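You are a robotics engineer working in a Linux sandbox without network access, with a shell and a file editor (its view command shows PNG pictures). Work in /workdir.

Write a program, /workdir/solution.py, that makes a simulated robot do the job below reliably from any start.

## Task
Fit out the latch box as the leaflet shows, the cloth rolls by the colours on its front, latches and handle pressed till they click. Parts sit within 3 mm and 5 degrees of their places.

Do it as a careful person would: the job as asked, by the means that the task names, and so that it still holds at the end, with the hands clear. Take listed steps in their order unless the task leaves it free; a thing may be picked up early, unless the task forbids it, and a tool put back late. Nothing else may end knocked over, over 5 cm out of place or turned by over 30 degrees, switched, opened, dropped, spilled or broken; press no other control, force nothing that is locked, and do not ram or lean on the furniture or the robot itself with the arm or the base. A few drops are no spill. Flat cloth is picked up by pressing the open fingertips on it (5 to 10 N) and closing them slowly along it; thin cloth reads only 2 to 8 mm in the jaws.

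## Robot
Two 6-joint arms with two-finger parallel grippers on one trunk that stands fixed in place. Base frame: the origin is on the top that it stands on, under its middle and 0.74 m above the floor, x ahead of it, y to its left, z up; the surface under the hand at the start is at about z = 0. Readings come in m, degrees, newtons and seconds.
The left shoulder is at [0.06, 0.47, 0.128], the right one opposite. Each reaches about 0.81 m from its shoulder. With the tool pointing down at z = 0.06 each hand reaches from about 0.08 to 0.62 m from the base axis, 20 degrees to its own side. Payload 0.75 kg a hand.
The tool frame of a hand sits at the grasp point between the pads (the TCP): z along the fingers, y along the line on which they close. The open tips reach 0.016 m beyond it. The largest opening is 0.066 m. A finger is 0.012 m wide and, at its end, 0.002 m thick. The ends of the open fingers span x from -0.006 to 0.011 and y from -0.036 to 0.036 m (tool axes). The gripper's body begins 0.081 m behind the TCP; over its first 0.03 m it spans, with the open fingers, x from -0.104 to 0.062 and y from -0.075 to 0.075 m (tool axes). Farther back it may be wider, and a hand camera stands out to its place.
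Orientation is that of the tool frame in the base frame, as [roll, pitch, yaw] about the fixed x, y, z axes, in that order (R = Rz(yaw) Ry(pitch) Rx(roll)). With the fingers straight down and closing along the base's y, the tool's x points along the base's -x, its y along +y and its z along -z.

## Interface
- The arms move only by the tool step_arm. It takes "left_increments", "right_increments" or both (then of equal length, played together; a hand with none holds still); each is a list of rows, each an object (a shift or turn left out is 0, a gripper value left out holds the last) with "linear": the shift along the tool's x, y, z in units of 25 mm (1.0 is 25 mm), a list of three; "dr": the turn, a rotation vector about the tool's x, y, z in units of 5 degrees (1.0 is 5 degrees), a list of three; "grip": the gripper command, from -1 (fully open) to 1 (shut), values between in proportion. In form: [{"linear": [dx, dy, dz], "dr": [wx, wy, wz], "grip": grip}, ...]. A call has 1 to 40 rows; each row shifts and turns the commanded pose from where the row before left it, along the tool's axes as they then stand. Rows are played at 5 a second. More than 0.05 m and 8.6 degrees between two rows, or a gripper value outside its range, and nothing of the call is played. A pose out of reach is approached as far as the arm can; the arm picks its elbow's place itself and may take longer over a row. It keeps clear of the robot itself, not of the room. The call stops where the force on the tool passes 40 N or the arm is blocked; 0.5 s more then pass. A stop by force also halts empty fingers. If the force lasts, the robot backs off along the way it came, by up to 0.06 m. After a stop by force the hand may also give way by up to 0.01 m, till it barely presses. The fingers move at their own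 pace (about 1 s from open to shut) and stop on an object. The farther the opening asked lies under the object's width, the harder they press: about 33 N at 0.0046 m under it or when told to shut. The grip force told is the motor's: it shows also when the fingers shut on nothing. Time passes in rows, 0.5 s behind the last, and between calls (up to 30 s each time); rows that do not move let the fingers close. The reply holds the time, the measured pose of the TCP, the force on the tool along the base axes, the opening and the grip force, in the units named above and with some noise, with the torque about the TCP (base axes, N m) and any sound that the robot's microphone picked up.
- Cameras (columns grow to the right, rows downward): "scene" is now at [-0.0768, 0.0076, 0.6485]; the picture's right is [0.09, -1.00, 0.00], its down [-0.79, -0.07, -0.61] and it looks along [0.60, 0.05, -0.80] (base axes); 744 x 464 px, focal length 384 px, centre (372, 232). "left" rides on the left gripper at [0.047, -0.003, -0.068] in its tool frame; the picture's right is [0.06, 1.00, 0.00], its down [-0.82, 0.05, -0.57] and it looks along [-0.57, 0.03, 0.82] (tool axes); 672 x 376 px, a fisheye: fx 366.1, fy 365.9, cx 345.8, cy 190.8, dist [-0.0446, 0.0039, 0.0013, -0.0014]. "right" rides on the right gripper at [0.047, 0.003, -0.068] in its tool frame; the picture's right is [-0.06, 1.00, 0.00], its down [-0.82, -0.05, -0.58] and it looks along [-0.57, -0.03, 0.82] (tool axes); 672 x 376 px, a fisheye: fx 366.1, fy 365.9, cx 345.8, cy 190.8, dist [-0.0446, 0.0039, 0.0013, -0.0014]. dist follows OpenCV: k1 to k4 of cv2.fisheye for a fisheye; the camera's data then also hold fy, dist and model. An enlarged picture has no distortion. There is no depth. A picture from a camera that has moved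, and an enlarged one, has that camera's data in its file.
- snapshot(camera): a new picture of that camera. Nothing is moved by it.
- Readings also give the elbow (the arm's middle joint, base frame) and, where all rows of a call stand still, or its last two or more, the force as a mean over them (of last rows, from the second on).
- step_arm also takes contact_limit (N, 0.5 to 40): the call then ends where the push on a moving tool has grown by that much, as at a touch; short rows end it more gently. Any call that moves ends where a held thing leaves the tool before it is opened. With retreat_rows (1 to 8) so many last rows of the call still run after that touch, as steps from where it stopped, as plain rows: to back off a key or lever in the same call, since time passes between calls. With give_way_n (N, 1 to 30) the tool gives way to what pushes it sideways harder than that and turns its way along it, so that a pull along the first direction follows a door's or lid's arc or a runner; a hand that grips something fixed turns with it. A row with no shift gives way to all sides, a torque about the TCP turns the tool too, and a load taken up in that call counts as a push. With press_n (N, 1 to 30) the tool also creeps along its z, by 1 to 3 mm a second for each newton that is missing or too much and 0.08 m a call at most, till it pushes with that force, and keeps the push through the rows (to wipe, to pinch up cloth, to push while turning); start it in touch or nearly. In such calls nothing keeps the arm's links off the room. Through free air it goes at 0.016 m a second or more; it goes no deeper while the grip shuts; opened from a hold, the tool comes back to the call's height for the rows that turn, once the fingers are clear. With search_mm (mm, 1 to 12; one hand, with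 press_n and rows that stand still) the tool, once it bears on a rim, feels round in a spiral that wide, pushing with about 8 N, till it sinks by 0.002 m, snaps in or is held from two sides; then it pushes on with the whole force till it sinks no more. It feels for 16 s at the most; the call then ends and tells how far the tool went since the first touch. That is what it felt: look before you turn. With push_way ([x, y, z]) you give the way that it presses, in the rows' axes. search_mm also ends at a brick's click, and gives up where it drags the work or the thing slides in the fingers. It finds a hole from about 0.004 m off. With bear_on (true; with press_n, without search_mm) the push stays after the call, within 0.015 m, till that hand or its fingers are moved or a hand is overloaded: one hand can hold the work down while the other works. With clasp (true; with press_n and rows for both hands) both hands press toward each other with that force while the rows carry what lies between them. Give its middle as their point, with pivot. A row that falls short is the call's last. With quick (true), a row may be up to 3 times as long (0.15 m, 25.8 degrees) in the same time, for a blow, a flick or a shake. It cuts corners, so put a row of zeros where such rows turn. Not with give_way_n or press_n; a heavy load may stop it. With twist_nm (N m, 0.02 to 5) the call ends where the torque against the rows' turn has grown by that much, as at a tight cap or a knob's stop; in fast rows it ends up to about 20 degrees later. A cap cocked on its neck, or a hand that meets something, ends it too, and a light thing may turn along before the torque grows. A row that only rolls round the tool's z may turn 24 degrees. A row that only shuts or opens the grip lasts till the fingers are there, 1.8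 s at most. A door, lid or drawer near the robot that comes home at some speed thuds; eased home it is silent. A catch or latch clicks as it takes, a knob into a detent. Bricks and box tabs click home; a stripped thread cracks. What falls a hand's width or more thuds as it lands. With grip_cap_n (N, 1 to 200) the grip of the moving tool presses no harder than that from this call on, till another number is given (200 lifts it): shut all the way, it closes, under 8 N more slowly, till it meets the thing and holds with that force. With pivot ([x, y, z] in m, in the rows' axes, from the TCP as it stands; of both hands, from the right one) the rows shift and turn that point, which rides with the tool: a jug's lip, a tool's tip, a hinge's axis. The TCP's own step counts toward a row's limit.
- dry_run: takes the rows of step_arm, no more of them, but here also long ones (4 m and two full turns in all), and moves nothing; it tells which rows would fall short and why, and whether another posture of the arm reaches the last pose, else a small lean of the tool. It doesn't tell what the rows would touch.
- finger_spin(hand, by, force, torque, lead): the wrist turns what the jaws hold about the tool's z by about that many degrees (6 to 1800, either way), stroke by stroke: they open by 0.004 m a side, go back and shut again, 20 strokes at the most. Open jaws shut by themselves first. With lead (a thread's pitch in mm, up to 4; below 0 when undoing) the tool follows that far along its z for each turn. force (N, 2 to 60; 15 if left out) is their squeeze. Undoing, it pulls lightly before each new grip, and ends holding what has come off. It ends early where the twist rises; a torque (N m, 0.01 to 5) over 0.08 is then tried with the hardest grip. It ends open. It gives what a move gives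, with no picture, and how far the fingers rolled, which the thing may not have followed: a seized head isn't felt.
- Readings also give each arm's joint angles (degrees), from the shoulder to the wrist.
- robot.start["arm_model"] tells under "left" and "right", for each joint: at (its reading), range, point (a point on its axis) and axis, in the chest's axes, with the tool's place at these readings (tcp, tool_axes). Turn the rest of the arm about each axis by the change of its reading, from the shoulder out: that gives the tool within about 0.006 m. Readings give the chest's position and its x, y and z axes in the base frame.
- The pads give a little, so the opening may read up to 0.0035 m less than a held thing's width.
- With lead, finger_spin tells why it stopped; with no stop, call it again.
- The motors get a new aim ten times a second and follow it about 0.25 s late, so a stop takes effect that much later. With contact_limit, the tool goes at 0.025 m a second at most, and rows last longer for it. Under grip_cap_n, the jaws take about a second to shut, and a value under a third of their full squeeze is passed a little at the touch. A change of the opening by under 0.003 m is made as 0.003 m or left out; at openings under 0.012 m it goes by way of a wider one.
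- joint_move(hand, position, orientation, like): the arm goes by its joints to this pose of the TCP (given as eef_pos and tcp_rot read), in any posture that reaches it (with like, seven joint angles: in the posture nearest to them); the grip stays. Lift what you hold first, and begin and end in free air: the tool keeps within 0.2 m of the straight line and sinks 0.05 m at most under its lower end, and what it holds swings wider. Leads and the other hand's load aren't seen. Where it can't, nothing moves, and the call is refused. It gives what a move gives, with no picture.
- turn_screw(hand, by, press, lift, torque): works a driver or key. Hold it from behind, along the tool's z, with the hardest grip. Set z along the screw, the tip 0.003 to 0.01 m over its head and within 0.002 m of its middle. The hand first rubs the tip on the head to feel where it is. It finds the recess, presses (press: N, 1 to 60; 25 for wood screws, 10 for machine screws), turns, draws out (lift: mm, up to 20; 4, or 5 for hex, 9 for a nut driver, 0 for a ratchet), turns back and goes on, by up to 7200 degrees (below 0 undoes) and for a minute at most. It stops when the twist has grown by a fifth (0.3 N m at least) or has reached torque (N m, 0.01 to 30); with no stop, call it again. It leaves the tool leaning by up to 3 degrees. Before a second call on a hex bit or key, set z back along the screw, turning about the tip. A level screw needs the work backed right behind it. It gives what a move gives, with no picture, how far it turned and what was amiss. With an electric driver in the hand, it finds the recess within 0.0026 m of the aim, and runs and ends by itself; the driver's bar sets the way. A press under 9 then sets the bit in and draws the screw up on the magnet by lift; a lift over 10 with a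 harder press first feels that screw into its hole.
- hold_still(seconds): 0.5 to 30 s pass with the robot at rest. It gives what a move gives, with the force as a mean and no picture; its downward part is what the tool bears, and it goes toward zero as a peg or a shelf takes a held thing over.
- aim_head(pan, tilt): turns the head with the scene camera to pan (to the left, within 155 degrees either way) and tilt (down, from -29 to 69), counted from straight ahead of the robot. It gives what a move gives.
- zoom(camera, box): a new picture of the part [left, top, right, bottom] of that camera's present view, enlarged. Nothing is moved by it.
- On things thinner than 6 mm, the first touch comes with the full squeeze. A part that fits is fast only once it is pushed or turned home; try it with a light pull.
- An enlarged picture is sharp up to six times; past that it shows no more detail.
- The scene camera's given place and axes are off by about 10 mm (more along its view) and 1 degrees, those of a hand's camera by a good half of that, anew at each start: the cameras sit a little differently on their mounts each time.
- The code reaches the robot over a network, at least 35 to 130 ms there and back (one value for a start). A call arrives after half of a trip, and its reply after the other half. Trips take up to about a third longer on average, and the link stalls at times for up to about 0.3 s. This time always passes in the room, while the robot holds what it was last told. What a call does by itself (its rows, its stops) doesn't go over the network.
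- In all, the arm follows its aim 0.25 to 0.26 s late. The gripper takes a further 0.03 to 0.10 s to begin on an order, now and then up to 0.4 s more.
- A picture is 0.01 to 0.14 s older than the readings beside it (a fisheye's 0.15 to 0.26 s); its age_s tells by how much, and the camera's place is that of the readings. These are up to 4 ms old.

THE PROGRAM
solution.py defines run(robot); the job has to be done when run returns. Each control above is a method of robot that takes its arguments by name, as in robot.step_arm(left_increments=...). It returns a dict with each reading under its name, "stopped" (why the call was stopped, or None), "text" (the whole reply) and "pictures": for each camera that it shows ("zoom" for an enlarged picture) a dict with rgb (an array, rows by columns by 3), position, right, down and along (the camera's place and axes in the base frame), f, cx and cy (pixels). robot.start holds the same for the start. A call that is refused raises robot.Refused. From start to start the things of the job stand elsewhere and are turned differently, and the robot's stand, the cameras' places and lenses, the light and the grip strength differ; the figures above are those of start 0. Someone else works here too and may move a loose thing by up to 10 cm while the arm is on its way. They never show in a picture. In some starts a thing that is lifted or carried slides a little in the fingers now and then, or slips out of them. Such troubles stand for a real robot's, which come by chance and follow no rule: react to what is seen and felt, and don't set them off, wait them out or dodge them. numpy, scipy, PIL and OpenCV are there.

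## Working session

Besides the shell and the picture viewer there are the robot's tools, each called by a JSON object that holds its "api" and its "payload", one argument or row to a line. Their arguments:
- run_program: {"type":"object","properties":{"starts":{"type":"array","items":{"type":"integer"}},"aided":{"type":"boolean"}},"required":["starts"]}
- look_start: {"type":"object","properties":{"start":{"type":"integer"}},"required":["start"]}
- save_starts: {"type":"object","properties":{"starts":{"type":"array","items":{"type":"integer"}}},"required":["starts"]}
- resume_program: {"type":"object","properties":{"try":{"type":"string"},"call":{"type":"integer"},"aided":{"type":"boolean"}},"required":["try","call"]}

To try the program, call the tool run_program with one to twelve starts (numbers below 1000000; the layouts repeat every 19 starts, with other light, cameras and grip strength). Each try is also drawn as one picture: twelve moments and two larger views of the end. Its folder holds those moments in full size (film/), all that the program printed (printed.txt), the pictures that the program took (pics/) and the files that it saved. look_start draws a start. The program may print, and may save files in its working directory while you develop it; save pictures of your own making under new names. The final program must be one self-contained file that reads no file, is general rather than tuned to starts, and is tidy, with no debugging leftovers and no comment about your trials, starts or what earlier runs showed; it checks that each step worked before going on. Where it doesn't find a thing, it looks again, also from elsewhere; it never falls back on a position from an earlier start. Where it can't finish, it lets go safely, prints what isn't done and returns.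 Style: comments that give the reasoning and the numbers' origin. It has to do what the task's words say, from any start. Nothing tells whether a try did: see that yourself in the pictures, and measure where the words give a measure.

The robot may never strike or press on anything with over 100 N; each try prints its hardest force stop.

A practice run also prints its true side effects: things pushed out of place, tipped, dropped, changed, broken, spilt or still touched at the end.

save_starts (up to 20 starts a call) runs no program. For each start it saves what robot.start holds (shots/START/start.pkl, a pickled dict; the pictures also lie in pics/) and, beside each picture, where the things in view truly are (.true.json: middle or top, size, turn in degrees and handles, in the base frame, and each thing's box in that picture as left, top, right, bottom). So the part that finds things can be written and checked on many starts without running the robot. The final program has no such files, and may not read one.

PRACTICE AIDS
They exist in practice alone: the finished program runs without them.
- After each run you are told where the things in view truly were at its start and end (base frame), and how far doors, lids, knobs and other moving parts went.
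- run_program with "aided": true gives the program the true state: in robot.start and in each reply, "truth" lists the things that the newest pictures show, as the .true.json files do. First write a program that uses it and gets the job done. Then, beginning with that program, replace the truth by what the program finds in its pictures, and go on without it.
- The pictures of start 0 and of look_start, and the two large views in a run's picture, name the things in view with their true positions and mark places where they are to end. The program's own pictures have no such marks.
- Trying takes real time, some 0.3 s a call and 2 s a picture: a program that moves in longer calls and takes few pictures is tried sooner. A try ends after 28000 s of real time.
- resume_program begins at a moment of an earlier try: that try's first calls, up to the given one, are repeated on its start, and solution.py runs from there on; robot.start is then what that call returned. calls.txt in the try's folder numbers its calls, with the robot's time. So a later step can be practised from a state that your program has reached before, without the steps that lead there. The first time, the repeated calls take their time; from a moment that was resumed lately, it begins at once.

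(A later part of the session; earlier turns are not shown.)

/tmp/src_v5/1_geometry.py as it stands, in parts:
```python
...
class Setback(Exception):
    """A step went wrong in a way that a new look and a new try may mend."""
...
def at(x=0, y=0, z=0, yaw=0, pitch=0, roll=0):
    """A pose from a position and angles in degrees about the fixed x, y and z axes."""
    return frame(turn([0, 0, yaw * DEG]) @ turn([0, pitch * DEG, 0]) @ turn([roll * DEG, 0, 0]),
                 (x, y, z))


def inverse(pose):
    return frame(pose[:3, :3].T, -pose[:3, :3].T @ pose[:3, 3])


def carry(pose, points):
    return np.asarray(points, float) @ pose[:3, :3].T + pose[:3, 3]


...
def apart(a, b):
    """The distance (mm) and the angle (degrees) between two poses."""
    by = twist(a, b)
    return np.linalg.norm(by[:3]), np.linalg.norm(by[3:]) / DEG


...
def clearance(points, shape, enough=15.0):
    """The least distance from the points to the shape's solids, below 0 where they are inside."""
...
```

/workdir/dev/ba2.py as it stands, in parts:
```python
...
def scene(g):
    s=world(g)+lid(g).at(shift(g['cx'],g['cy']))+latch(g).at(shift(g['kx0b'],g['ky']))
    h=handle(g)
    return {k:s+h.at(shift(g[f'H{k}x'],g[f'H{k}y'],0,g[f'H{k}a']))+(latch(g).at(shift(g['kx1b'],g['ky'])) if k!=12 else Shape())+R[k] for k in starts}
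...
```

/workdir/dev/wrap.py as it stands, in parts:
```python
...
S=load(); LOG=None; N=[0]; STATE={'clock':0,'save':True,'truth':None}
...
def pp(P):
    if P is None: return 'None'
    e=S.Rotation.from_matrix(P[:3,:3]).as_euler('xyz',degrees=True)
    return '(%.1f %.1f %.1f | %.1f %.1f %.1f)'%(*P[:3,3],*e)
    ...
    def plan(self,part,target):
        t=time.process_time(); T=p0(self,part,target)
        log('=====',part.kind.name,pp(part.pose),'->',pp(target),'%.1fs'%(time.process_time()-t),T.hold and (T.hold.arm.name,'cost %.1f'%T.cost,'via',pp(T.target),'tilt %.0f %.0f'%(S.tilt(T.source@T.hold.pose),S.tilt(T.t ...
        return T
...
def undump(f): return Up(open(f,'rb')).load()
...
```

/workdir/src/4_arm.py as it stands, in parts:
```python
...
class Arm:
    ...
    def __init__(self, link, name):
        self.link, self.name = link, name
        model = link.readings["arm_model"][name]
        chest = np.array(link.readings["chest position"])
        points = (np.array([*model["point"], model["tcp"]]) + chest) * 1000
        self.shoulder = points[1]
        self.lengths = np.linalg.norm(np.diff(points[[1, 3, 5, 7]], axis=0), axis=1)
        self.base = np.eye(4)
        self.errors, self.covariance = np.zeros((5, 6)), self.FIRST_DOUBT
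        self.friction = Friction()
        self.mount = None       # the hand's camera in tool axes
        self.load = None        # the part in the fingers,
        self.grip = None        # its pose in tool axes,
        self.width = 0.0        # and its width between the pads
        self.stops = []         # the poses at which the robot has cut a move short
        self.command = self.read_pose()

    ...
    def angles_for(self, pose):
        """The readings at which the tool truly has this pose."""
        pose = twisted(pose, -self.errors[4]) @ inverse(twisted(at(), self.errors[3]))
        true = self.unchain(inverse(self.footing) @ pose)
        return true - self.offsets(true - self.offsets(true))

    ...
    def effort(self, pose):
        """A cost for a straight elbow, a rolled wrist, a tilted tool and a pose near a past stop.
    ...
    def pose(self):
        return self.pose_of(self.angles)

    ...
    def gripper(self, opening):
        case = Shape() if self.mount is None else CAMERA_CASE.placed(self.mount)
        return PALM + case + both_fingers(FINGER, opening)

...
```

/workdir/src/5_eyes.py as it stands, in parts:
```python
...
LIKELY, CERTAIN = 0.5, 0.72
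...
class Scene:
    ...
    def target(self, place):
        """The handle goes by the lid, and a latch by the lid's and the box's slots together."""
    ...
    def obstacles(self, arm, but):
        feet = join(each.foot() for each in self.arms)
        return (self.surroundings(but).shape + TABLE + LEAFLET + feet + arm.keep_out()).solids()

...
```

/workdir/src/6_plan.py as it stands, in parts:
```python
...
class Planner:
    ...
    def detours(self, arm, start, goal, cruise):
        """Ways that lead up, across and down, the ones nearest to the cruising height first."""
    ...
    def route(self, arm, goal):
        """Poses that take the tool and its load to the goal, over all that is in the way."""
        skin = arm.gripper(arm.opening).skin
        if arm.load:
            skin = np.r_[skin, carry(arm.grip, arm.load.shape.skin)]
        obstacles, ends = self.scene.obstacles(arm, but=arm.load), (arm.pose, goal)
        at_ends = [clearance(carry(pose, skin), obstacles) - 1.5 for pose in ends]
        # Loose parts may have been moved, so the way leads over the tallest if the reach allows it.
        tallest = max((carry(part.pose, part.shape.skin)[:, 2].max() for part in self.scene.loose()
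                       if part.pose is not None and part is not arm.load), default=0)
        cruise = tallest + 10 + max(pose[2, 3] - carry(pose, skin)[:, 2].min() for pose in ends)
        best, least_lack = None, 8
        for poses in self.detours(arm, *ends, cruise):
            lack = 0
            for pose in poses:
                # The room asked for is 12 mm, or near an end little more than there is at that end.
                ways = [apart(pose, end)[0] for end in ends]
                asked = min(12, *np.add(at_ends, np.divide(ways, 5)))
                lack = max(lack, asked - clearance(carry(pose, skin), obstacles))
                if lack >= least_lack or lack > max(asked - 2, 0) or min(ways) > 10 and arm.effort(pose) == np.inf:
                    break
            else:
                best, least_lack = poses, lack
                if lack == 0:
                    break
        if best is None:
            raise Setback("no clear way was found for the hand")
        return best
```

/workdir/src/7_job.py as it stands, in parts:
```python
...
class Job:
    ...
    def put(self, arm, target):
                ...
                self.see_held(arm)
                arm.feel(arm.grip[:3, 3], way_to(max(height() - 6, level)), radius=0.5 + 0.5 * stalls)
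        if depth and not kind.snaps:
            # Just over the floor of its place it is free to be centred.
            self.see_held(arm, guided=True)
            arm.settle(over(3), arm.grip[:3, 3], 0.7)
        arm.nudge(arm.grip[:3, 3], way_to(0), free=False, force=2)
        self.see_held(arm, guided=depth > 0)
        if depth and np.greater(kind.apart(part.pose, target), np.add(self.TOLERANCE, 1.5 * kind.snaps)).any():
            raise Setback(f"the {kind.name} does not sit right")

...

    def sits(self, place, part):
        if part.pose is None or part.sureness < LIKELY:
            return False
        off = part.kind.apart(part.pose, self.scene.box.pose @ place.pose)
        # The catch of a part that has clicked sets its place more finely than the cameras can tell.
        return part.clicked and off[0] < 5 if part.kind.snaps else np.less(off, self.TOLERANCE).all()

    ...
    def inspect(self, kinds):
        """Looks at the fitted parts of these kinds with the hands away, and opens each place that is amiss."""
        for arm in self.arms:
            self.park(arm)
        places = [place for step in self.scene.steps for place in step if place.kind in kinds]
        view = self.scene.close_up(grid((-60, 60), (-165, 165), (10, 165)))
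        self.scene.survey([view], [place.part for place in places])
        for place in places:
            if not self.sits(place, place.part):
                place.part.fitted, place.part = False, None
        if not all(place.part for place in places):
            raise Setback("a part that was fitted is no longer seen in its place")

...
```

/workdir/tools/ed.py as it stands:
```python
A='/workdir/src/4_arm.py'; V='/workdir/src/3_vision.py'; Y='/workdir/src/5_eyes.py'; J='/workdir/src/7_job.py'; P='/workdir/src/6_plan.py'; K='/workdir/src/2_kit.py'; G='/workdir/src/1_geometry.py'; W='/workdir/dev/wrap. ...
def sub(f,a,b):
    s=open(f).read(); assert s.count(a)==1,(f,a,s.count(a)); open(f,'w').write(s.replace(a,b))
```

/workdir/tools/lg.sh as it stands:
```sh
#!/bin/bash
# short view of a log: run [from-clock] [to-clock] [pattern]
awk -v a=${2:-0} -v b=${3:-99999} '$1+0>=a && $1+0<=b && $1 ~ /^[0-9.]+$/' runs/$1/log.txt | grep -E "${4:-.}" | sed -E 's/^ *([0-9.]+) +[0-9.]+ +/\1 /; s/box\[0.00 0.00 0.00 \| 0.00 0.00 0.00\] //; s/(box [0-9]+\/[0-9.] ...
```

View /workdir/runs/022_start66/film.png

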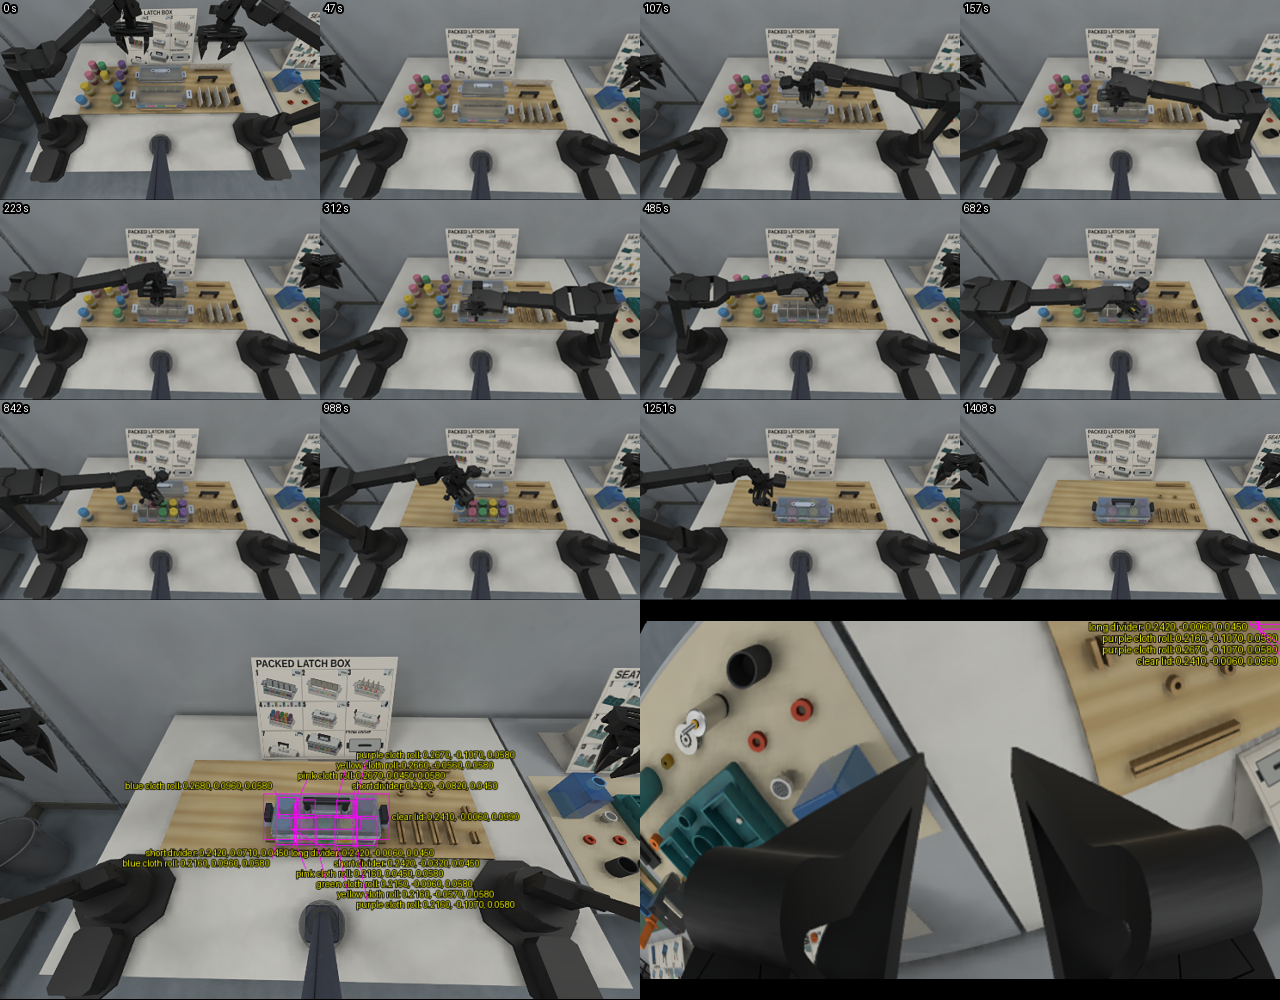

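```bash
cd /workdir; ls runs/022_start62/*.pkl | head -3; cat > /tmp/r.py <<'E'
import sys; sys.path.insert(0,'/workdir/dev')
from wrap import *
job=undump(sorted(glob.glob('runs/022_start62/setback*.pkl'))[0])[0]; sc=job.scene; arm=job.arms[0]; P=job.planner
print(pp(arm.pose),np.degrees(arm.angles).round(),arm.load, arm.opening) if 0 else print(pp(arm.pose),np.degrees(arm.angles).round(),arm.load is not None, arm.opening)
part=[p for p in sc.parts if p.kind is S.LATCH and abs(p.pose[0,3]+20)<5][0]; arm.load=part
T=P.plan(part,sc.target(sc.steps[7][0]))
print(pp(T.target),pp(T.target@T.hold.pose))
goal=S.at(z=14)@T.target@S.inverse(arm.grip)
print('goal',pp(goal),np.degrees(arm.angles_for(goal)).round(),arm.effort(goal),arm.effort(arm.pose))
skin=np.r_[arm.gripper(arm.opening).skin,S.carry(arm.grip,part.shape.skin)]; ob=sc.obstacles(arm,but=part)
print('ends',[S.clearance(S.carry(p,skin),ob) for p in (arm.pose,goal)])
for k,poses in enumerate(P.detours(arm,arm.pose,goal,100)):
    c=[S.clearance(S.carry(p,skin),ob) for p in poses]; e=[arm.effort(p) for p in poses]
    j=int(np.argmin(c)); print(k,len(poses),'min %.1f at %d'%(c[j],j),pp(poses[j]),'inf' if np.inf in e else '%.1f'%max(e), np.degrees(arm.angles_for(poses[int(np.argmax(e))])).round())
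    if k>12: break
E
python /tmp/r.py
```

```text
runs/022_start62/rec.pkl
runs/022_start62/setback1311.pkl
runs/022_start62/setback1352.pkl
(-19.9 -392.5 75.5 | -179.6 55.1 90.0) [ 59.  24. 112. -24.  97. 162.] True 42.8
(-145.0 -178.0 8.0 | -90.0 0.0 0.0) (-145.0 -141.0 17.0 | -180.0 -35.0 -90.0)
goal (-145.0 -141.2 30.5 | -179.7 -35.0 -90.2) [85. 47. 70. -3. 99. -2.] 1.0634637416284172 4.264452817510808
ends [np.float64(11.260809360321659), np.float64(3.272452480857936)]
0 38 min -3.2 at 22 (-115.9 -199.7 100.5 | -150.1 -26.7 -140.6) 4.2 [ 59.  22. 112. -24.  99. 161.]
1 33 min -6.7 at 28 (-126.8 -177.9 83.2 | -160.0 -32.6 -122.8) 4.2 [ 59.  22. 112. -24.  99. 161.]
2 36 min -4.0 at 21 (-116.5 -198.6 100.5 | -150.6 -27.2 -139.6) 4.2 [ 60.  24. 112. -24.  97. 159.]
3 31 min -6.7 at 26 (-126.8 -177.9 83.2 | -160.0 -32.6 -122.8) 4.2 [ 60.  24. 112. -24.  97. 159.]
4 39 min 3.3 at 38 (-145.0 -141.2 30.5 | -179.7 -35.0 -90.2) 4.3 [ 59.  22. 112. -24.  98. 161.]
5 33 min -1.2 at 28 (-126.8 -177.9 94.5 | -160.0 -32.6 -122.7) 4.3 [ 59.  22. 112. -24.  98. 161.]
6 38 min 3.3 at 37 (-145.0 -141.2 30.5 | -179.7 -35.0 -90.2) 4.2 [ 60.  24. 112. -24.  97. 160.]
7 32 min -1.2 at 27 (-126.8 -177.9 94.5 | -160.0 -32.6 -122.7) 4.2 [ 60.  24. 112. -24.  97. 160.]
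8 41 min 3.3 at 40 (-145.0 -141.2 30.5 | -179.7 -35.0 -90.2) 4.3 [ 59.  23. 112. -24.  98. 161.]
9 35 min 3.3 at 34 (-145.0 -141.2 30.5 | -179.7 -35.0 -90.2) 4.3 [ 59.  23. 112. -24.  98. 161.]
10 39 min 3.3 at 38 (-145.0 -141.2 30.5 | -179.7 -35.0 -90.2) 4.2 [ 60.  23. 112. -24.  97. 160.]
11 33 min 3.3 at 32 (-145.0 -141.2 30.5 | -179.7 -35.0 -90.2) 4.2 [ 60.  23. 112. -24.  97. 160.]
12 44 min 3.3 at 43 (-145.0 -141.2 30.5 | -179.7 -35.0 -90.2) 4.3 [ 59.  23. 112. -24.  98. 161.]
13 39 min 3.3 at 38 (-145.0 -141.2 30.5 | -179.7 -35.0 -90.2) 4.3 [ 59.  23. 112. -24.  98. 161.]
```

```bash
cd /workdir; W=190 tools/lg.sh 022_start60 175 235 "=====|PRINT|sight|<<|glide|nudge|feel" | head -34; echo; W=190 tools/lg.sh 022_start59 1135 1260 "=====|PRINT|survey|roll [0-9]|sight" | head -24; echo;  W=190 tools/lg.sh 022_start66 1378 1410 "=====|PRINT|sight|<<|press|  handle|  latch|  lid" | head -30
```

```text
176.2 settle/nudge/trace r n=2 to (-23.2 25.8 144.3 | -180.0 12.4 -179.9) off [-0.73 -0.19 0.08 | -0.01 0.00 0.08] F [-2. -7. -6.] load (-0.8 25.5 85.1 | -0.1 0.1 -0.1)
177.8 settle/nudge/trace r n=2 to (-23.3 25.8 144.3 | -180.0 12.4 -179.9) off [0.98 -0.49 -0.23 | 0.06 0.11 -0.00] F [ 4. 11.  2.] load (0.8 25.2 84.7 | 0 0.2 -0.2)
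179.5 settle/nudge/trace r n=2 to (-23.1 25.7 144.3 | 179.9 12.3 -179.8) off [-0.64 0.24 -0.50 | 0.06 0.11 0.02] F [2. 6. 0.] load (-0.9 25.9 84.5 | 0.1 0.3 -0.1)
182.1 put/nudge/trace r n=7 to (-22.8 26.6 133.4 | -179.1 11.9 -179.7) off [-0.00 0.01 1.82 | 0.34 0.01 0.08] F [ 1.  2. -0.] load (-0.1 25.9 75.8 | -0.7 0.5 -0.1)
184.3 persist/put/glide r n=5 to (-23.3 25.6 117.0 | 179.9 12.5 -179.7) off [-0.47 -0.36 0.61 | 0.29 -0.29 0.21] F [ 5. 18.  4.] load (-0.3 25.6 58.5 | 0.3 -0.3 0.2)
186.6 persist/put/glide r n=5 to (-23.3 25.6 99.7 | 179.9 12.5 -179.7) off [-0.72 -0.72 1.22 | 0.20 -0.06 -0.09] F [ -5. -17.  -6.] load (-0.8 25.1 41.7 | 0.2 -0.1 -0.1)
188.8 persist/put/glide r n=5 to (-23.3 25.6 83.0 | 179.9 12.5 -179.7) off [0.08 0.25 -0.77 | 0.01 -0.14 -0.01] F [ 2. 10.  0.] load (0.1 25.9 23.0 | 0.0 -0.1 -0.0)
190.5 persist/put/glide r n=2 to (-23.3 25.6 76.3 | 179.9 12.5 -179.7) off [-0.54 -0.47 1.39 | -0.01 0.07 0.12] F [ -4. -15.  -5.] load (-0.7 25.2 18.4 | 0 0.1 0.1)
190.5 sight short divider (-0.8 25.3 18.1 | 0.0 -0.1 0.1) 0.75 ERR [0.2 0.3 0.1]
194.2 settle/nudge/trace r n=2 to (-23.3 25.7 76.3 | 180.0 12.3 -179.7) off [-0.18 -0.20 1.37 | 0.05 -0.11 0.06] F [-1. -6. -5.] load (-0.2 25.5 18.4 | 0.0 -0.2 0.1)
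196.3 put/nudge/trace r n=4 to (-23.4 25.9 73.3 | -179.7 12.4 -179.6) off [-0.54 -0.32 0.24 | -0.02 0.19 -0.07] F [-1. -2.  0.] load (-0.8 25.2 14.2 | -0.4 0.1 0.1)
196.3 sight short divider (5.2 25.2 16.3 | -0.5 -4.5 0.5) 0.83 ERR [3.8 0.4 2.2]
203.4 move/persist/glide r n=20 to (-23.9 25.5 151.4 | -179.7 12.2 -179.6) off [0.57 -0.37 -0.85 | 0.05 0.10 0.14] F [ 4. 12.  4.] load (5.8 24.9 93.1 | -0.4 -4.4 0.7)
203.4 PRINT Trying again: the short divider does not sit right.
207.9 sight short divider (-4.1 20.6 108.9 | 0.3 4.6 59.9) 0.84 ERR [ 0.3 -0.3 -0.2]
214.2 sight short divider (0.2 25.2 94.3 | -0.3 0.4 -0.5) 0.76 ERR [-0.6  0.4  0.3]
216.9 put/settle/glide r n=1 to (-23.4 25.6 146.6 | 179.9 12.9 -179.7) off [0.17 0.15 -0.42 | 0.06 -0.21 0.14] F [ 3. 13.  4.] load (0.3 25.9 86.6 | 0.1 -0.2 0.1)
216.9 sight short divider (0.3 25.9 86.5 | 0.1 -0.1 0.1) 0.80 ERR [ 0.2 -0.2 -0.5]
220.5 settle/nudge/trace r n=2 to (-23.6 25.7 144.7 | -180.0 13.1 -179.5) off [-0.03 -0.45 -2.98 | -0.42 0.22 -0.15] F [ 0.  2. -2.] load (-0.4 24.7 81.9 | -0.5 0.1 0.0)
222.3 settle/nudge/trace r n=3 to (-23.4 25.8 144.8 | -180.0 12.9 -179.7) off [-0.38 -0.17 -1.55 | -0.20 0.11 0.04] F [ 0. -1. -4.] load (-0.6 25.3 83.4 | -0.3 0.1 0.0)
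223.9 settle/nudge/trace r n=2 to (-23.4 25.8 144.8 | -180.0 12.9 -179.7) off [-0.65 0.71 -0.29 | 0.08 0.16 -0.00] F [ 4. 16.  3.] load (-0.9 26.4 84.6 | 0 0.3 -0.0)
225.6 settle/nudge/trace r n=2 to (-23.2 25.7 144.9 | 180.0 12.7 -179.8) off [0.49 -0.38 1.33 | 0.29 0.11 -0.03] F [ 4. 15.  5.] load (0.3 25.5 86.3 | 0.3 0.4 -0.1)
228.4 put/nudge/trace r n=8 to (-22.8 26.5 134.0 | -179.1 12.3 -179.6) off [-0.60 -0.80 2.20 | 0.03 0.23 -0.16] F [ -4. -17.  -8.] load (-1.0 24.6 76.1 | -1.0 0.9 -0.3)
230.7 persist/put/glide r n=5 to (-23.5 25.6 117.8 | 179.9 13.0 -179.7) off [-0.37 0.03 0.74 | 0.18 0.18 0.08] F [1. 7. 2.] load (-0.7 25.9 58.7 | 0.2 0.2 0.1)
232.9 persist/put/glide r n=5 to (-23.5 25.6 100.5 | 179.9 13.0 -179.7) off [-0.28 0.30 2.56 | 0.29 0.01 0.23] F [-0. -1. -2.] load (-0.4 26.3 43.3 | 0.3 0.0 0.2)
232.9 sight short divider (-0.2 26.0 43.5 | 0.1 -0.5 0.1) 0.82 ERR [-0.4  0.  -0.5]

1139.9 survey 0.7s
1139.9 cloth roll 0 (24.9 -101.7 14.0 | 0.0 0.0 -74.7) 55 0.93 0.93
1139.9 cloth roll 0 (-26.9 -101.3 14.0 | 0.0 0 -45.5) 94 0.84 0.84
1139.9 cloth roll 1 (20.8 -49.8 14.0 | 0.0 0.0 0.0) 56 0.80 0.80
1139.9 cloth roll 1 (-25.3 -50.5 14.0 | 0.0 0 -44.9) 104 0.74 0.74
1139.9 cloth roll 2 (24.6 0.7 14.0 | 0.0 0 -45.3) 64 0.89 0.89
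1139.9 cloth roll 2 (-25.7 -0.1 14.0 | 0.0 0.0 -45.4) 107 0.83 0.83
1139.9 cloth roll 3 (25.7 51.5 14.0 | 0.0 0 -45.5) 61 0.92 0.92
1139.9 cloth roll 3 (-25.4 51.2 14.0 | 0 0 -45.0) 107 0.83 0.83
1139.9 cloth roll 4 (25.1 102.7 14.0 | 0.0 0 -59.8) 59 0.93 0.93
1139.9 cloth roll 4 (-24.9 102.5 14.0 | 0 0.0 -45.4) 99 0.83 0.83
1139.9 survey picture 135
1139.9 PRINT Setback: a part that was fitted is no longer seen in its place.
1139.9 survey 0.7s
1139.9 cloth roll 1 (20.8 -49.8 14.0 | 0.0 0.0 0.0) 56 0.80 0.80
1139.9 survey picture 136
1139.9 ===== cloth roll (20.8 -49.8 14.0 | 0.0 0.0 0.0) -> (25.7 -51.0 14.0 | 0.0 0.0 -0.1) 4.6s ('right', 'cost 0.9', 'via', '(25.7 -51.0 14.0 | 0.0 0.0 44.9)', 'tilt 0 0', 'bend 71 70')
1155.7 fit 137 look W0 0.81/0.82 1.2s cam[-0.10 -0.22 -0.02 | 0.04 -0.01 -0.06] box 1274/0.92 board 1267/0.79 roll 122/0.48[-0.20 -0.50 0.00 | 0.00 0.00 0.00]
1155.7 sight cloth roll (24.5 -51.0 14.0 | 0 0 45.0) 0.64 ERR [-0.5  0.  -0.5]
1161.3 fit 138 look W0 0.83/0.83 0.6s cam[-0.03 0.05 0.28 | 0.01 0.02 0.03] box 165/0.91 board 61/0.90 roll 152/0.77[0.38 -0.11 0.00 | 0.00 0.00 0.00]
1161.3 sight cloth roll (24.9 -51.1 14.0 | 0 0 45.0) 0.77 ERR [-0.1 -0.1 -0.5]
1163.8 fit 139 look W1 0.83/0.84/0.85 2.0s cam[-0.01 0.14 0.00 | -0.09 0.01 0.04] box 1088/0.93 board 121/0.72 roll 198/0.76[0.71 -0.07 -0.11 | -0.18 -0.31 0.09]
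1163.8 sight cloth roll (24.6 -50.2 13.9 | -0.4 -0.1 45.1) 0.76 ERR [ 0.4 -0.  -0.6]
1171.7 fit 140 look W0 0.83/0.84 0.9s cam[-0.03 -0.06 0.06 | 0.02 -0.02 0.01] box 1095/0.93 board 118/0.75 roll 217/0.77[0.23 -0.07 0.01 | -0.00 -0.18 0.00]

1383.5 sight handle (-1.9 -0.1 115.3 | -1.4 1.8 0.0) 0.84 
1386.7 advance/move/press r n=2 to (-0.4 1.2 167.1 | -179.9 11.1 -89.9) off [-0.10 -0.39 -0.19 | 0.00 0.10 0.02] F [ 4.  8. 14.] load (-2.1 -0.5 115.0 | -1.4 1.9 0.0)
1388.3 advance/move/press r n=2 to (-0.4 1.2 167.1 | -179.9 11.1 -89.9) off [-0.11 -0.58 -1.22 | -0.20 0.11 -0.08] F [ 3.  6. 19.] load (-2.0 -0.9 114.0 | -1.6 1.8 -0.1)
1389.8 advance/move/press r n=2 to (-0.4 1.2 167.0 | -179.8 11.1 -89.9) off [-0.12 -0.79 -1.14 | -0.30 0.01 -0.09] F [ 3.  6. 22.] load (-1.9 -1.2 114.0 | -1.8 1.7 -0.1)
1391.4 advance/move/press r n=2 to (-0.4 1.2 167.0 | -179.8 11.1 -89.9) off [-0.02 -0.88 -1.13 | -0.30 0.11 -0.07] F [-0. -1. 19.] load (-1.9 -1.2 114.0 | -1.7 1.8 -0.1)
1393.2 << step_arm stopped in row 5 (right hand): the force on the tool passed its limit at 40 N (the readings are from after the stop); the commanded pose is now the measured one ['heard: s
1393.2 advance/move/press r n=2 to (-0.4 1.2 167.0 | -179.8 11.1 -89.9) off [-0.21 -0.77 -2.02 | -0.20 0.11 -0.08] F [3. 7. 6.] load (-2.0 -1.0 113.1 | -1.6 1.8 -0.1)
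1393.2 PRINT While pressing: stopped in row 5 (right hand): the force on the tool passed its limit at 40 N (the readings are from after the stop); the commanded pose is now the measured one.
1394.7 << step_arm None ['stops so far: 1, the hardest at 40 N']
1394.7 advance/move/press r n=2 to (-0.6 0.5 164.9 | -179.9 10.9 -90.0) off [0.61 -0.31 0.91 | 0.01 0.19 -0.06] F [ -3.  -7. -14.] load (-1.6 -1.3 113.9 | -1.6 2.0 -0.2)
1395.7 << step_arm None ['stops so far: 1, the hardest at 40 N']
1398.3 << step_arm None ['stops so far: 1, the hardest at 40 N']
1398.3 sight handle (-1.6 -0.3 113.3 | -0.5 1.7 -0.4) 0.90 
1407.8 << step_arm None ['stops so far: 1, the hardest at 40 N']
1407.8 lid 6 (0.1 -0.1 74.0 | 0 0 -0.1) 1046 0.72 1.00
1407.8 latch 7 (0.7 143.2 70.5 | -0.5 -0.7 179.9) 44 1.00 1.00
1407.8 latch 7 (0 -141.7 70.6 | 1.8 0.2 -0.1) 44 0.93 0.93
1407.8 handle 7 (-0.7 0 113.0 | 0 0.6 -0.4) 130 0.92 0.92
1407.8 PRINT The box is fitted out.
```

```bash
cd /workdir; python - <<'E'
exec(open('/workdir/tools/ed.py').read())
sub(P,'''                asked = min(12, *np.add(at_ends, np.divide(ways, 5)))
                lack = max(lack, asked - clearance(carry(pose, skin), obstacles))
                if lack >= least_lack or lack > max(asked - 2, 0) or min(ways) > 10 and arm.effort(pose) == np.inf:''',
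'''                asked, room = min(12, *np.add(at_ends, np.divide(ways, 5))), clearance(carry(pose, skin), obstacles)
                lack = max(lack, asked - room)
                if lack >= least_lack or room < min(asked, 2) or min(ways) > 10 and arm.effort(pose) == np.inf:''')
sub(P,'''        if best is None:
            raise Setback("no clear way was found for the hand")''','''        if best is None:
            arm.stops.append(goal)
            raise Setback("no clear way was found for the hand")''')
sub(A,"# the poses at which the robot has cut a move short","# the poses at which a move was cut short, or to which no way led")
sub(J,'''        if depth and np.greater(kind.apart(part.pose, target), np.add(self.TOLERANCE, 1.5 * kind.snaps)).any():''',
'''        # A part that snaps only has to be well down in its holes: pressing will do the rest.
        if depth and np.greater(kind.apart(part.pose, target), 6 if kind.snaps else self.TOLERANCE).any():''')
sub(J,'''    def sits(self, place, part):
        if part.pose is None or part.sureness < LIKELY:
            return False
        off = part.kind.apart(part.pose, self.scene.box.pose @ place.pose)''','''    def sits(self, place, part, slack=0):
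        if part.pose is None or part.sureness < LIKELY:
            return False
        off = np.subtract(part.kind.apart(part.pose, self.scene.box.pose @ place.pose), slack)''')
sub(J,'''            if not self.sits(place, place.part):
''','''            # Each was measured closely as it was let go; one far view only tells that it is still there.
            if not self.sits(place, place.part, slack=4):
''')
E
python - <<'E'
import sys; sys.path.insert(0,'/workdir/dev')
from wrap import *
job=undump(sorted(glob.glob('runs/022_start62/setback*.pkl'))[0])[0]; sc=job.scene; arm=job.arms[0]; P=job.planner
part=[p for p in sc.parts if p.kind is S.LATCH and abs(p.pose[0,3]+20)<5][0]; arm.load=part
T=P.plan(part,sc.target(sc.steps[7][0])); goal=S.at(z=14)@T.target@S.inverse(arm.grip)
t=time.process_time(); r=P.route(arm,goal); print(len(r),time.process_time()-t)
E
grep -h "=====" runs/022_start*/log.txt | grep -E "latch|handle|lid" | cut -c1-210 | awk '{$1="";$2="";$3="";print}' | sed 's/ 0.0//g' | head -70
```

```text
44 2.7462138869999997
   lid (175.0 0.1 10.0 |) -> (-0.1 -0.7 74.0 | 0.1) 0.3s ('right', 'cost 1.9', 'via', '(-0.1 -0.7 74.0 | 0.1)', 'tilt 24 24', 'bend 54 80')
   latch (-20.3 -399.9 11.4 | -0.3) -> (-0.8 142.4 70.5 | 0.1) 23.7s ('right', 'cost 18.6', 'via', '(-145.0 -178.0 8.0 | -90.0)', 'tilt 55 35', 'bend 122 85')
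   latch (59.9 -400.0 11.4 | -0.3) -> (-0.8 142.4 70.5 | 0.1) 24.4s ('right', 'cost 18.1', 'via', '(-145.0 -178.0 8.0 | -90.0)', 'tilt 55 35', 'bend 128 85')
   latch (-144.8 -177.8 8.0 | -90.0) -> (-0.8 142.4 70.5 | 0.1) 11.3s ('left', 'cost 6.4', 'via', '(-0.8 142.4 70.5 | 0.1)', 'tilt 35 55', 'bend 65 131')
   latch (-0.7 142.6 71.6 | 0.5 0.2) -> (-0.7 142.4 70.5 | 0.1) 1.5s ('left', 'cost 0.5', 'via', '(-0.7 142.4 70.5 | -179.9)', 'tilt 12 12', 'bend 101 101')
   latch (59.9 -400.0 11.4 | -0.3) -> (-0.3 -143.7 70.5 | 0.1) 1.6s ('right', 'cost 0.9', 'via', '(-0.3 -143.7 70.5 | 0.1)', 'tilt 12 12', 'bend 127 102')
   handle (120.7 -319.8 10.0 | 24.1) -> (-0.7 -0.6 113.0 | 0.2) 1.3s ('right', 'cost 0.9', 'via', '(-0.7 -0.6 113.0 | 0.2)', 'tilt 12 12', 'bend 106 63')
   lid (174.9 0.1 10.0 | -0.0) -> (-0.5 -0.5 74.0 | 0.2) 0.3s ('right', 'cost 1.8', 'via', '(-0.5 -0.5 74.0 | 0.2)', 'tilt 24 24', 'bend 55 81')
   latch (-20.2 -399.9 11.4 | -0.4) -> (-1.3 142.4 70.5 | 0.2) 22.8s ('right', 'cost 18.2', 'via', '(-145.0 -178.0 8.0 | -90.0)', 'tilt 55 35', 'bend 123 86')
   latch (59.8 -400.0 11.4 | -0.5) -> (-1.3 142.4 70.5 | 0.2) 26.0s ('right', 'cost 18.2', 'via', '(-145.0 -178.0 8.0 | -90.0)', 'tilt 55 35', 'bend 128 86')
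   latch (-144.3 -178.0 8.0 | -90.0 0.7) -> (-1.3 142.5 70.5 | 0.2) 11.8s ('left', 'cost 6.4', 'via', '(-1.3 142.5 70.5 | 0.2)', 'tilt 35 55', 'bend 65 130')
   latch (-1.0 142.2 71.6 | 0.2 0.8 -0.6) -> (-0.5 142.0 70.5 | 0.1) 1.7s ('left', 'cost 0.6', 'via', '(-0.5 142.0 70.5 | -179.9)', 'tilt 12 12', 'bend 101 101')
   latch (59.8 -400.0 11.4 | -0.5) -> (-0.3 -143.9 70.5 |) 1.7s ('right', 'cost 1.0', 'via', '(-0.3 -143.9 70.5 |)', 'tilt 12 12', 'bend 127 103')
   handle (127.7 -268.9 10.0 | 87.9) -> (-0.5 -0.7 113.0 | 0.1) 1.1s ('right', 'cost 0.4', 'via', '(-0.5 -0.7 113.0 | 0.1)', 'tilt 12 12', 'bend 108 64')
   lid (175.0 0.1 10.0 | 0.1) -> (0.1 74.0 | -0.1) 0.3s ('right', 'cost 1.6', 'via', '(0.1 74.0 | -0.1)', 'tilt 24 24', 'bend 56 81')
   latch (-20.4 -400.0 11.4 | -0.4) -> (0.1 143.1 70.5 | -0.1) 20.4s ('right', 'cost 19.7', 'via', '(-145.0 -178.0 8.0 | -90.0)', 'tilt 55 35', 'bend 123 86')
   latch (59.7 -400.0 11.4 | -0.5) -> (0.1 143.1 70.5 | -0.1) 24.2s ('right', 'cost 18.1', 'via', '(-145.0 -178.0 8.0 | -90.0)', 'tilt 55 35', 'bend 129 86')
   latch (-144.3 -178.0 8.0 | -90.0 -0.0 0.2) -> (0.2 143.1 70.5 | -0.1) 12.0s ('left', 'cost 6.4', 'via', '(0.2 143.1 70.5 | -0.1)', 'tilt 35 55', 'bend 64 129')
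   latch (1.2 142.9 71.6 | 0.2 0.1 0.3) -> (0.9 142.9 70.5 | -0.2) 1.6s ('left', 'cost 0.6', 'via', '(0.9 142.9 70.5 | 179.8)', 'tilt 12 12', 'bend 100 100')
   latch (-20.4 -400.0 11.4 | -0.4) -> (-0.3 -142.9 70.5 | -0.2) 1.5s ('right', 'cost 2.2', 'via', '(-0.3 -142.9 70.5 | -0.2)', 'tilt 12 12', 'bend 137 103')
   handle (111.9 -239.0 10.0 | 140.4) -> (-0.3 -0.0 113.0 | -0.2) 1.0s ('right', 'cost 0.3', 'via', '(-0.3 -0.0 113.0 | -0.2)', 'tilt 12 12', 'bend 109 64')
   lid (174.9 0.2 10.0 |) -> (-0.6 1.0 74.0 |) 0.5s ('right', 'cost 1.8', 'via', '(-0.6 1.0 74.0 |)', 'tilt 24 24', 'bend 55 81')
   latch (-20.3 -400.0 11.4 | -0.2) -> (-0.8 144.2 70.5 |) 21.6s ('right', 'cost 20.6', 'via', '(-145.0 -178.0 8.0 | -90.0)', 'tilt 55 35', 'bend 123 86')
   latch (59.7 -399.9 11.4 | -0.3) -> (-0.8 144.2 70.5 |) 24.2s ('right', 'cost 18.4', 'via', '(-145.0 -178.0 8.0 | -90.0)', 'tilt 55 35', 'bend 127 86')
   latch (-150.4 -176.2 8.0 | -90.0 -0.7) -> (-0.7 144.3 70.5 |) 13.1s ('left', 'cost 6.5', 'via', '(-0.7 144.3 70.5 |)', 'tilt 35 55', 'bend 68 132')
   latch (0.3 143.1 71.6 | -0.4 -0.4 -0.5) -> (0.2 143.0 70.5 | -0.2) 1.7s ('left', 'cost 0.5', 'via', '(0.2 143.0 70.5 | 179.8)', 'tilt 12 12', 'bend 102 102')
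   latch (-20.3 -400.0 11.4 | -0.2) -> (-0.8 -142.7 70.5 | -0.2) 1.5s ('right', 'cost 1.3', 'via', '(-0.8 -142.7 70.5 | -0.2)', 'tilt 12 12', 'bend 141 103')
   handle (92.8 -308.9 10.0 | 2.9) -> (-0.5 0.9 113.0 | -0.2) 1.1s ('right', 'cost 0.8', 'via', '(-0.5 0.9 113.0 | -0.2)', 'tilt 12 12', 'bend 115 63')
   lid (175.0 0.1 10.0 |) -> (-0.4 0.9 74.0 | -0.1) 0.3s ('left', 'cost 1.3', 'via', '(-0.4 0.9 74.0 | 179.9)', 'tilt 24 24', 'bend 64 89')
   latch (-20.2 -400.0 11.4 | -0.2) -> (-0.3 144.1 70.5 | -0.1) 18.1s ('right', 'cost 18.5', 'via', '(-145.0 -178.0 8.0 | -90.0)', 'tilt 55 35', 'bend 113 71')
   latch (59.9 -400.0 11.4 | -0.3) -> (-0.3 144.1 70.5 | -0.1) 21.9s ('right', 'cost 18.6', 'via', '(-145.0 -178.0 8.0 | -90.0)', 'tilt 55 35', 'bend 130 71')
   lid (174.9 0.1 10.0 |) -> (0.1 0.7 74.0 | -0.0) 0.4s ('right', 'cost 1.6', 'via', '(0.1 0.7 74.0 | -0.0)', 'tilt 24 24', 'bend 56 81')
   latch (-20.2 -399.9 11.4 |) -> (-0.2 143.8 70.5 | -0.0) 13.6s None
   latch (26.4 -399.8 10.0 | 16.3) -> (-0.2 143.8 70.5 | -0.0) 14.0s None
   latch (-20.2 -399.9 11.4 |) -> (-0.3 -142.4 70.5 | -0.0) 13.0s None
   latch (26.4 -399.8 10.0 | 16.3) -> (-0.3 -142.4 70.5 | -0.0) 8.7s ('right', 'cost 6.0', 'via', '(60.0 -400.0 11.4 |)', 'tilt', 'bend 131 125')
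   latch (-20.2 -399.9 11.4 |) -> (-0.2 143.8 70.5 | -0.0) 17.6s None
   latch (59.3 -400.2 11.4 | -0.0 -0.0 0.1) -> (-0.2 143.8 70.5 | -0.0) 22.2s ('right', 'cost 18.2', 'via', '(-145.0 -178.0 8.0 | -90.0)', 'tilt 55 35', 'bend 128 87')
   latch (-143.7 -179.2 8.0 | -90.0 0.2) -> (-0.2 143.8 70.5 | -0.0) 13.8s ('left', 'cost 6.4', 'via', '(-0.2 143.8 70.5 | -0.0)', 'tilt 35 55', 'bend 65 131')
   latch (0.6 143.9 71.3 | -0.6 -0.3 1.7) -> (0.8 144.2 70.5 | -0.1) 1.6s ('left', 'cost 0.8', 'via', '(0.8 144.2 70.5 | 179.9)', 'tilt 13 12', 'bend 102 101')
   latch (-20.2 -399.9 11.4 |) -> (0.2 -141.9 70.5 | -0.0) 1.4s ('right', 'cost 1.1', 'via', '(0.2 -141.9 70.5 | -0.0)', 'tilt 12 12', 'bend 142 103')
   handle (107.8 -365.1 10.0 | 22.0) -> (0.2 1.2 113.0 | 0.1) 0.9s ('right', 'cost 0.9', 'via', '(0.2 1.2 113.0 | 0.1)', 'tilt 12 12', 'bend 114 63')
   lid (174.8 0.1 10.0 |) -> (0.1 0.6 74.0 | -0.0) 0.3s ('right', 'cost 1.8', 'via', '(0.1 0.6 74.0 | -0.0)', 'tilt 24 24', 'bend 55 81')
   latch (-20.3 -399.9 11.4 | -0.4) -> (0.2 143.8 70.5 | -0.1) 13.9s None
   latch (59.8 -400.0 11.4 | -0.5) -> (0.2 143.8 70.5 | -0.1) 26.0s ('right', 'cost 18.3', 'via', '(-145.0 -178.0 8.0 | -90.0)', 'tilt 55 35', 'bend 128 87')
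   latch (-145.3 -178.9 8.0 | -90.0 -0.4) -> (0.2 143.8 70.5 | -0.1) 12.7s ('left', 'cost 6.4', 'via', '(0.2 143.8 70.5 | -0.1)', 'tilt 35 55', 'bend 65 130')
   latch (0.7 143.3 71.6 | -0.1 -0.8) -> (0.4 143.4 70.5 | -0.1) 1.7s ('left', 'cost 0.7', 'via', '(0.4 143.4 70.5 | 179.9)', 'tilt 12 12', 'bend 101 101')
   latch (-20.3 -399.9 11.4 | -0.4) -> (-0.3 -142.2 70.5 | -0.2) 10.4s ('right', 'cost 6.1', 'via', '(60.0 -400.0 11.4 |)', 'tilt', 'bend 139 125')
   latch (59.7 -399.6 11.4 | -0.0) -> (-0.3 -142.2 70.5 | -0.2) 1.6s ('right', 'cost 1.1', 'via', '(-0.3 -142.2 70.5 | -0.2)', 'tilt 12 12', 'bend 127 103')
   handle (118.0 -318.0 10.0 | 86.5) -> (-0.1 0.6 113.0 | -0.1) 0.9s ('right', 'cost 0.4', 'via', '(-0.1 0.6 113.0 | -0.1)', 'tilt 12 12', 'bend 115 63')
   lid (175.0 0.1 10.0 | -0.0) -> (0.8 0.5 74.0 | -0.1) 0.2s ('right', 'cost 2.0', 'via', '(0.8 0.5 74.0 | -0.1)', 'tilt 24 24', 'bend 54 80')
   latch (-20.2 -400.0 11.4 | -0.4) -> (0.7 143.7 70.5 | -0.1) 16.1s None
   latch (59.9 -400.0 11.4 | -0.5) -> (0.7 143.7 70.5 | -0.1) 25.2s ('right', 'cost 18.1', 'via', '(-145.0 -178.0 8.0 | -90.0)', 'tilt 55 35', 'bend 128 86')
   latch (-146.1 -177.8 8.0 | -90.0) -> (0.8 143.7 70.5 | -0.1) 12.4s ('left', 'cost 6.4', 'via', '(0.8 143.7 70.5 | -0.1)', 'tilt 35 55', 'bend 65 130')
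   latch (0.8 143.8 71.5 | 0.1 0.2 -0.6) -> (1.0 143.7 70.5 | -0.1) 2.0s ('left', 'cost 0.6', 'via', '(1.0 143.7 70.5 | 179.9)', 'tilt 12 12', 'bend 100 101')
   latch (-20.2 -400.0 11.4 | -0.4) -> (0.2 -142.5 70.5 | -0.1) 1.3s ('right', 'cost 1.8', 'via', '(0.2 -142.5 70.5 | -0.1)', 'tilt 12 12', 'bend 141 102')
   handle (125.7 -270.4 10.0 | -0.1) -> (0.3 0.7 113.0 | 0.1) 1.1s ('right', 'cost 0.6', 'via', '(0.3 0.7 113.0 | 0.1)', 'tilt 12 12', 'bend 105 62')
```

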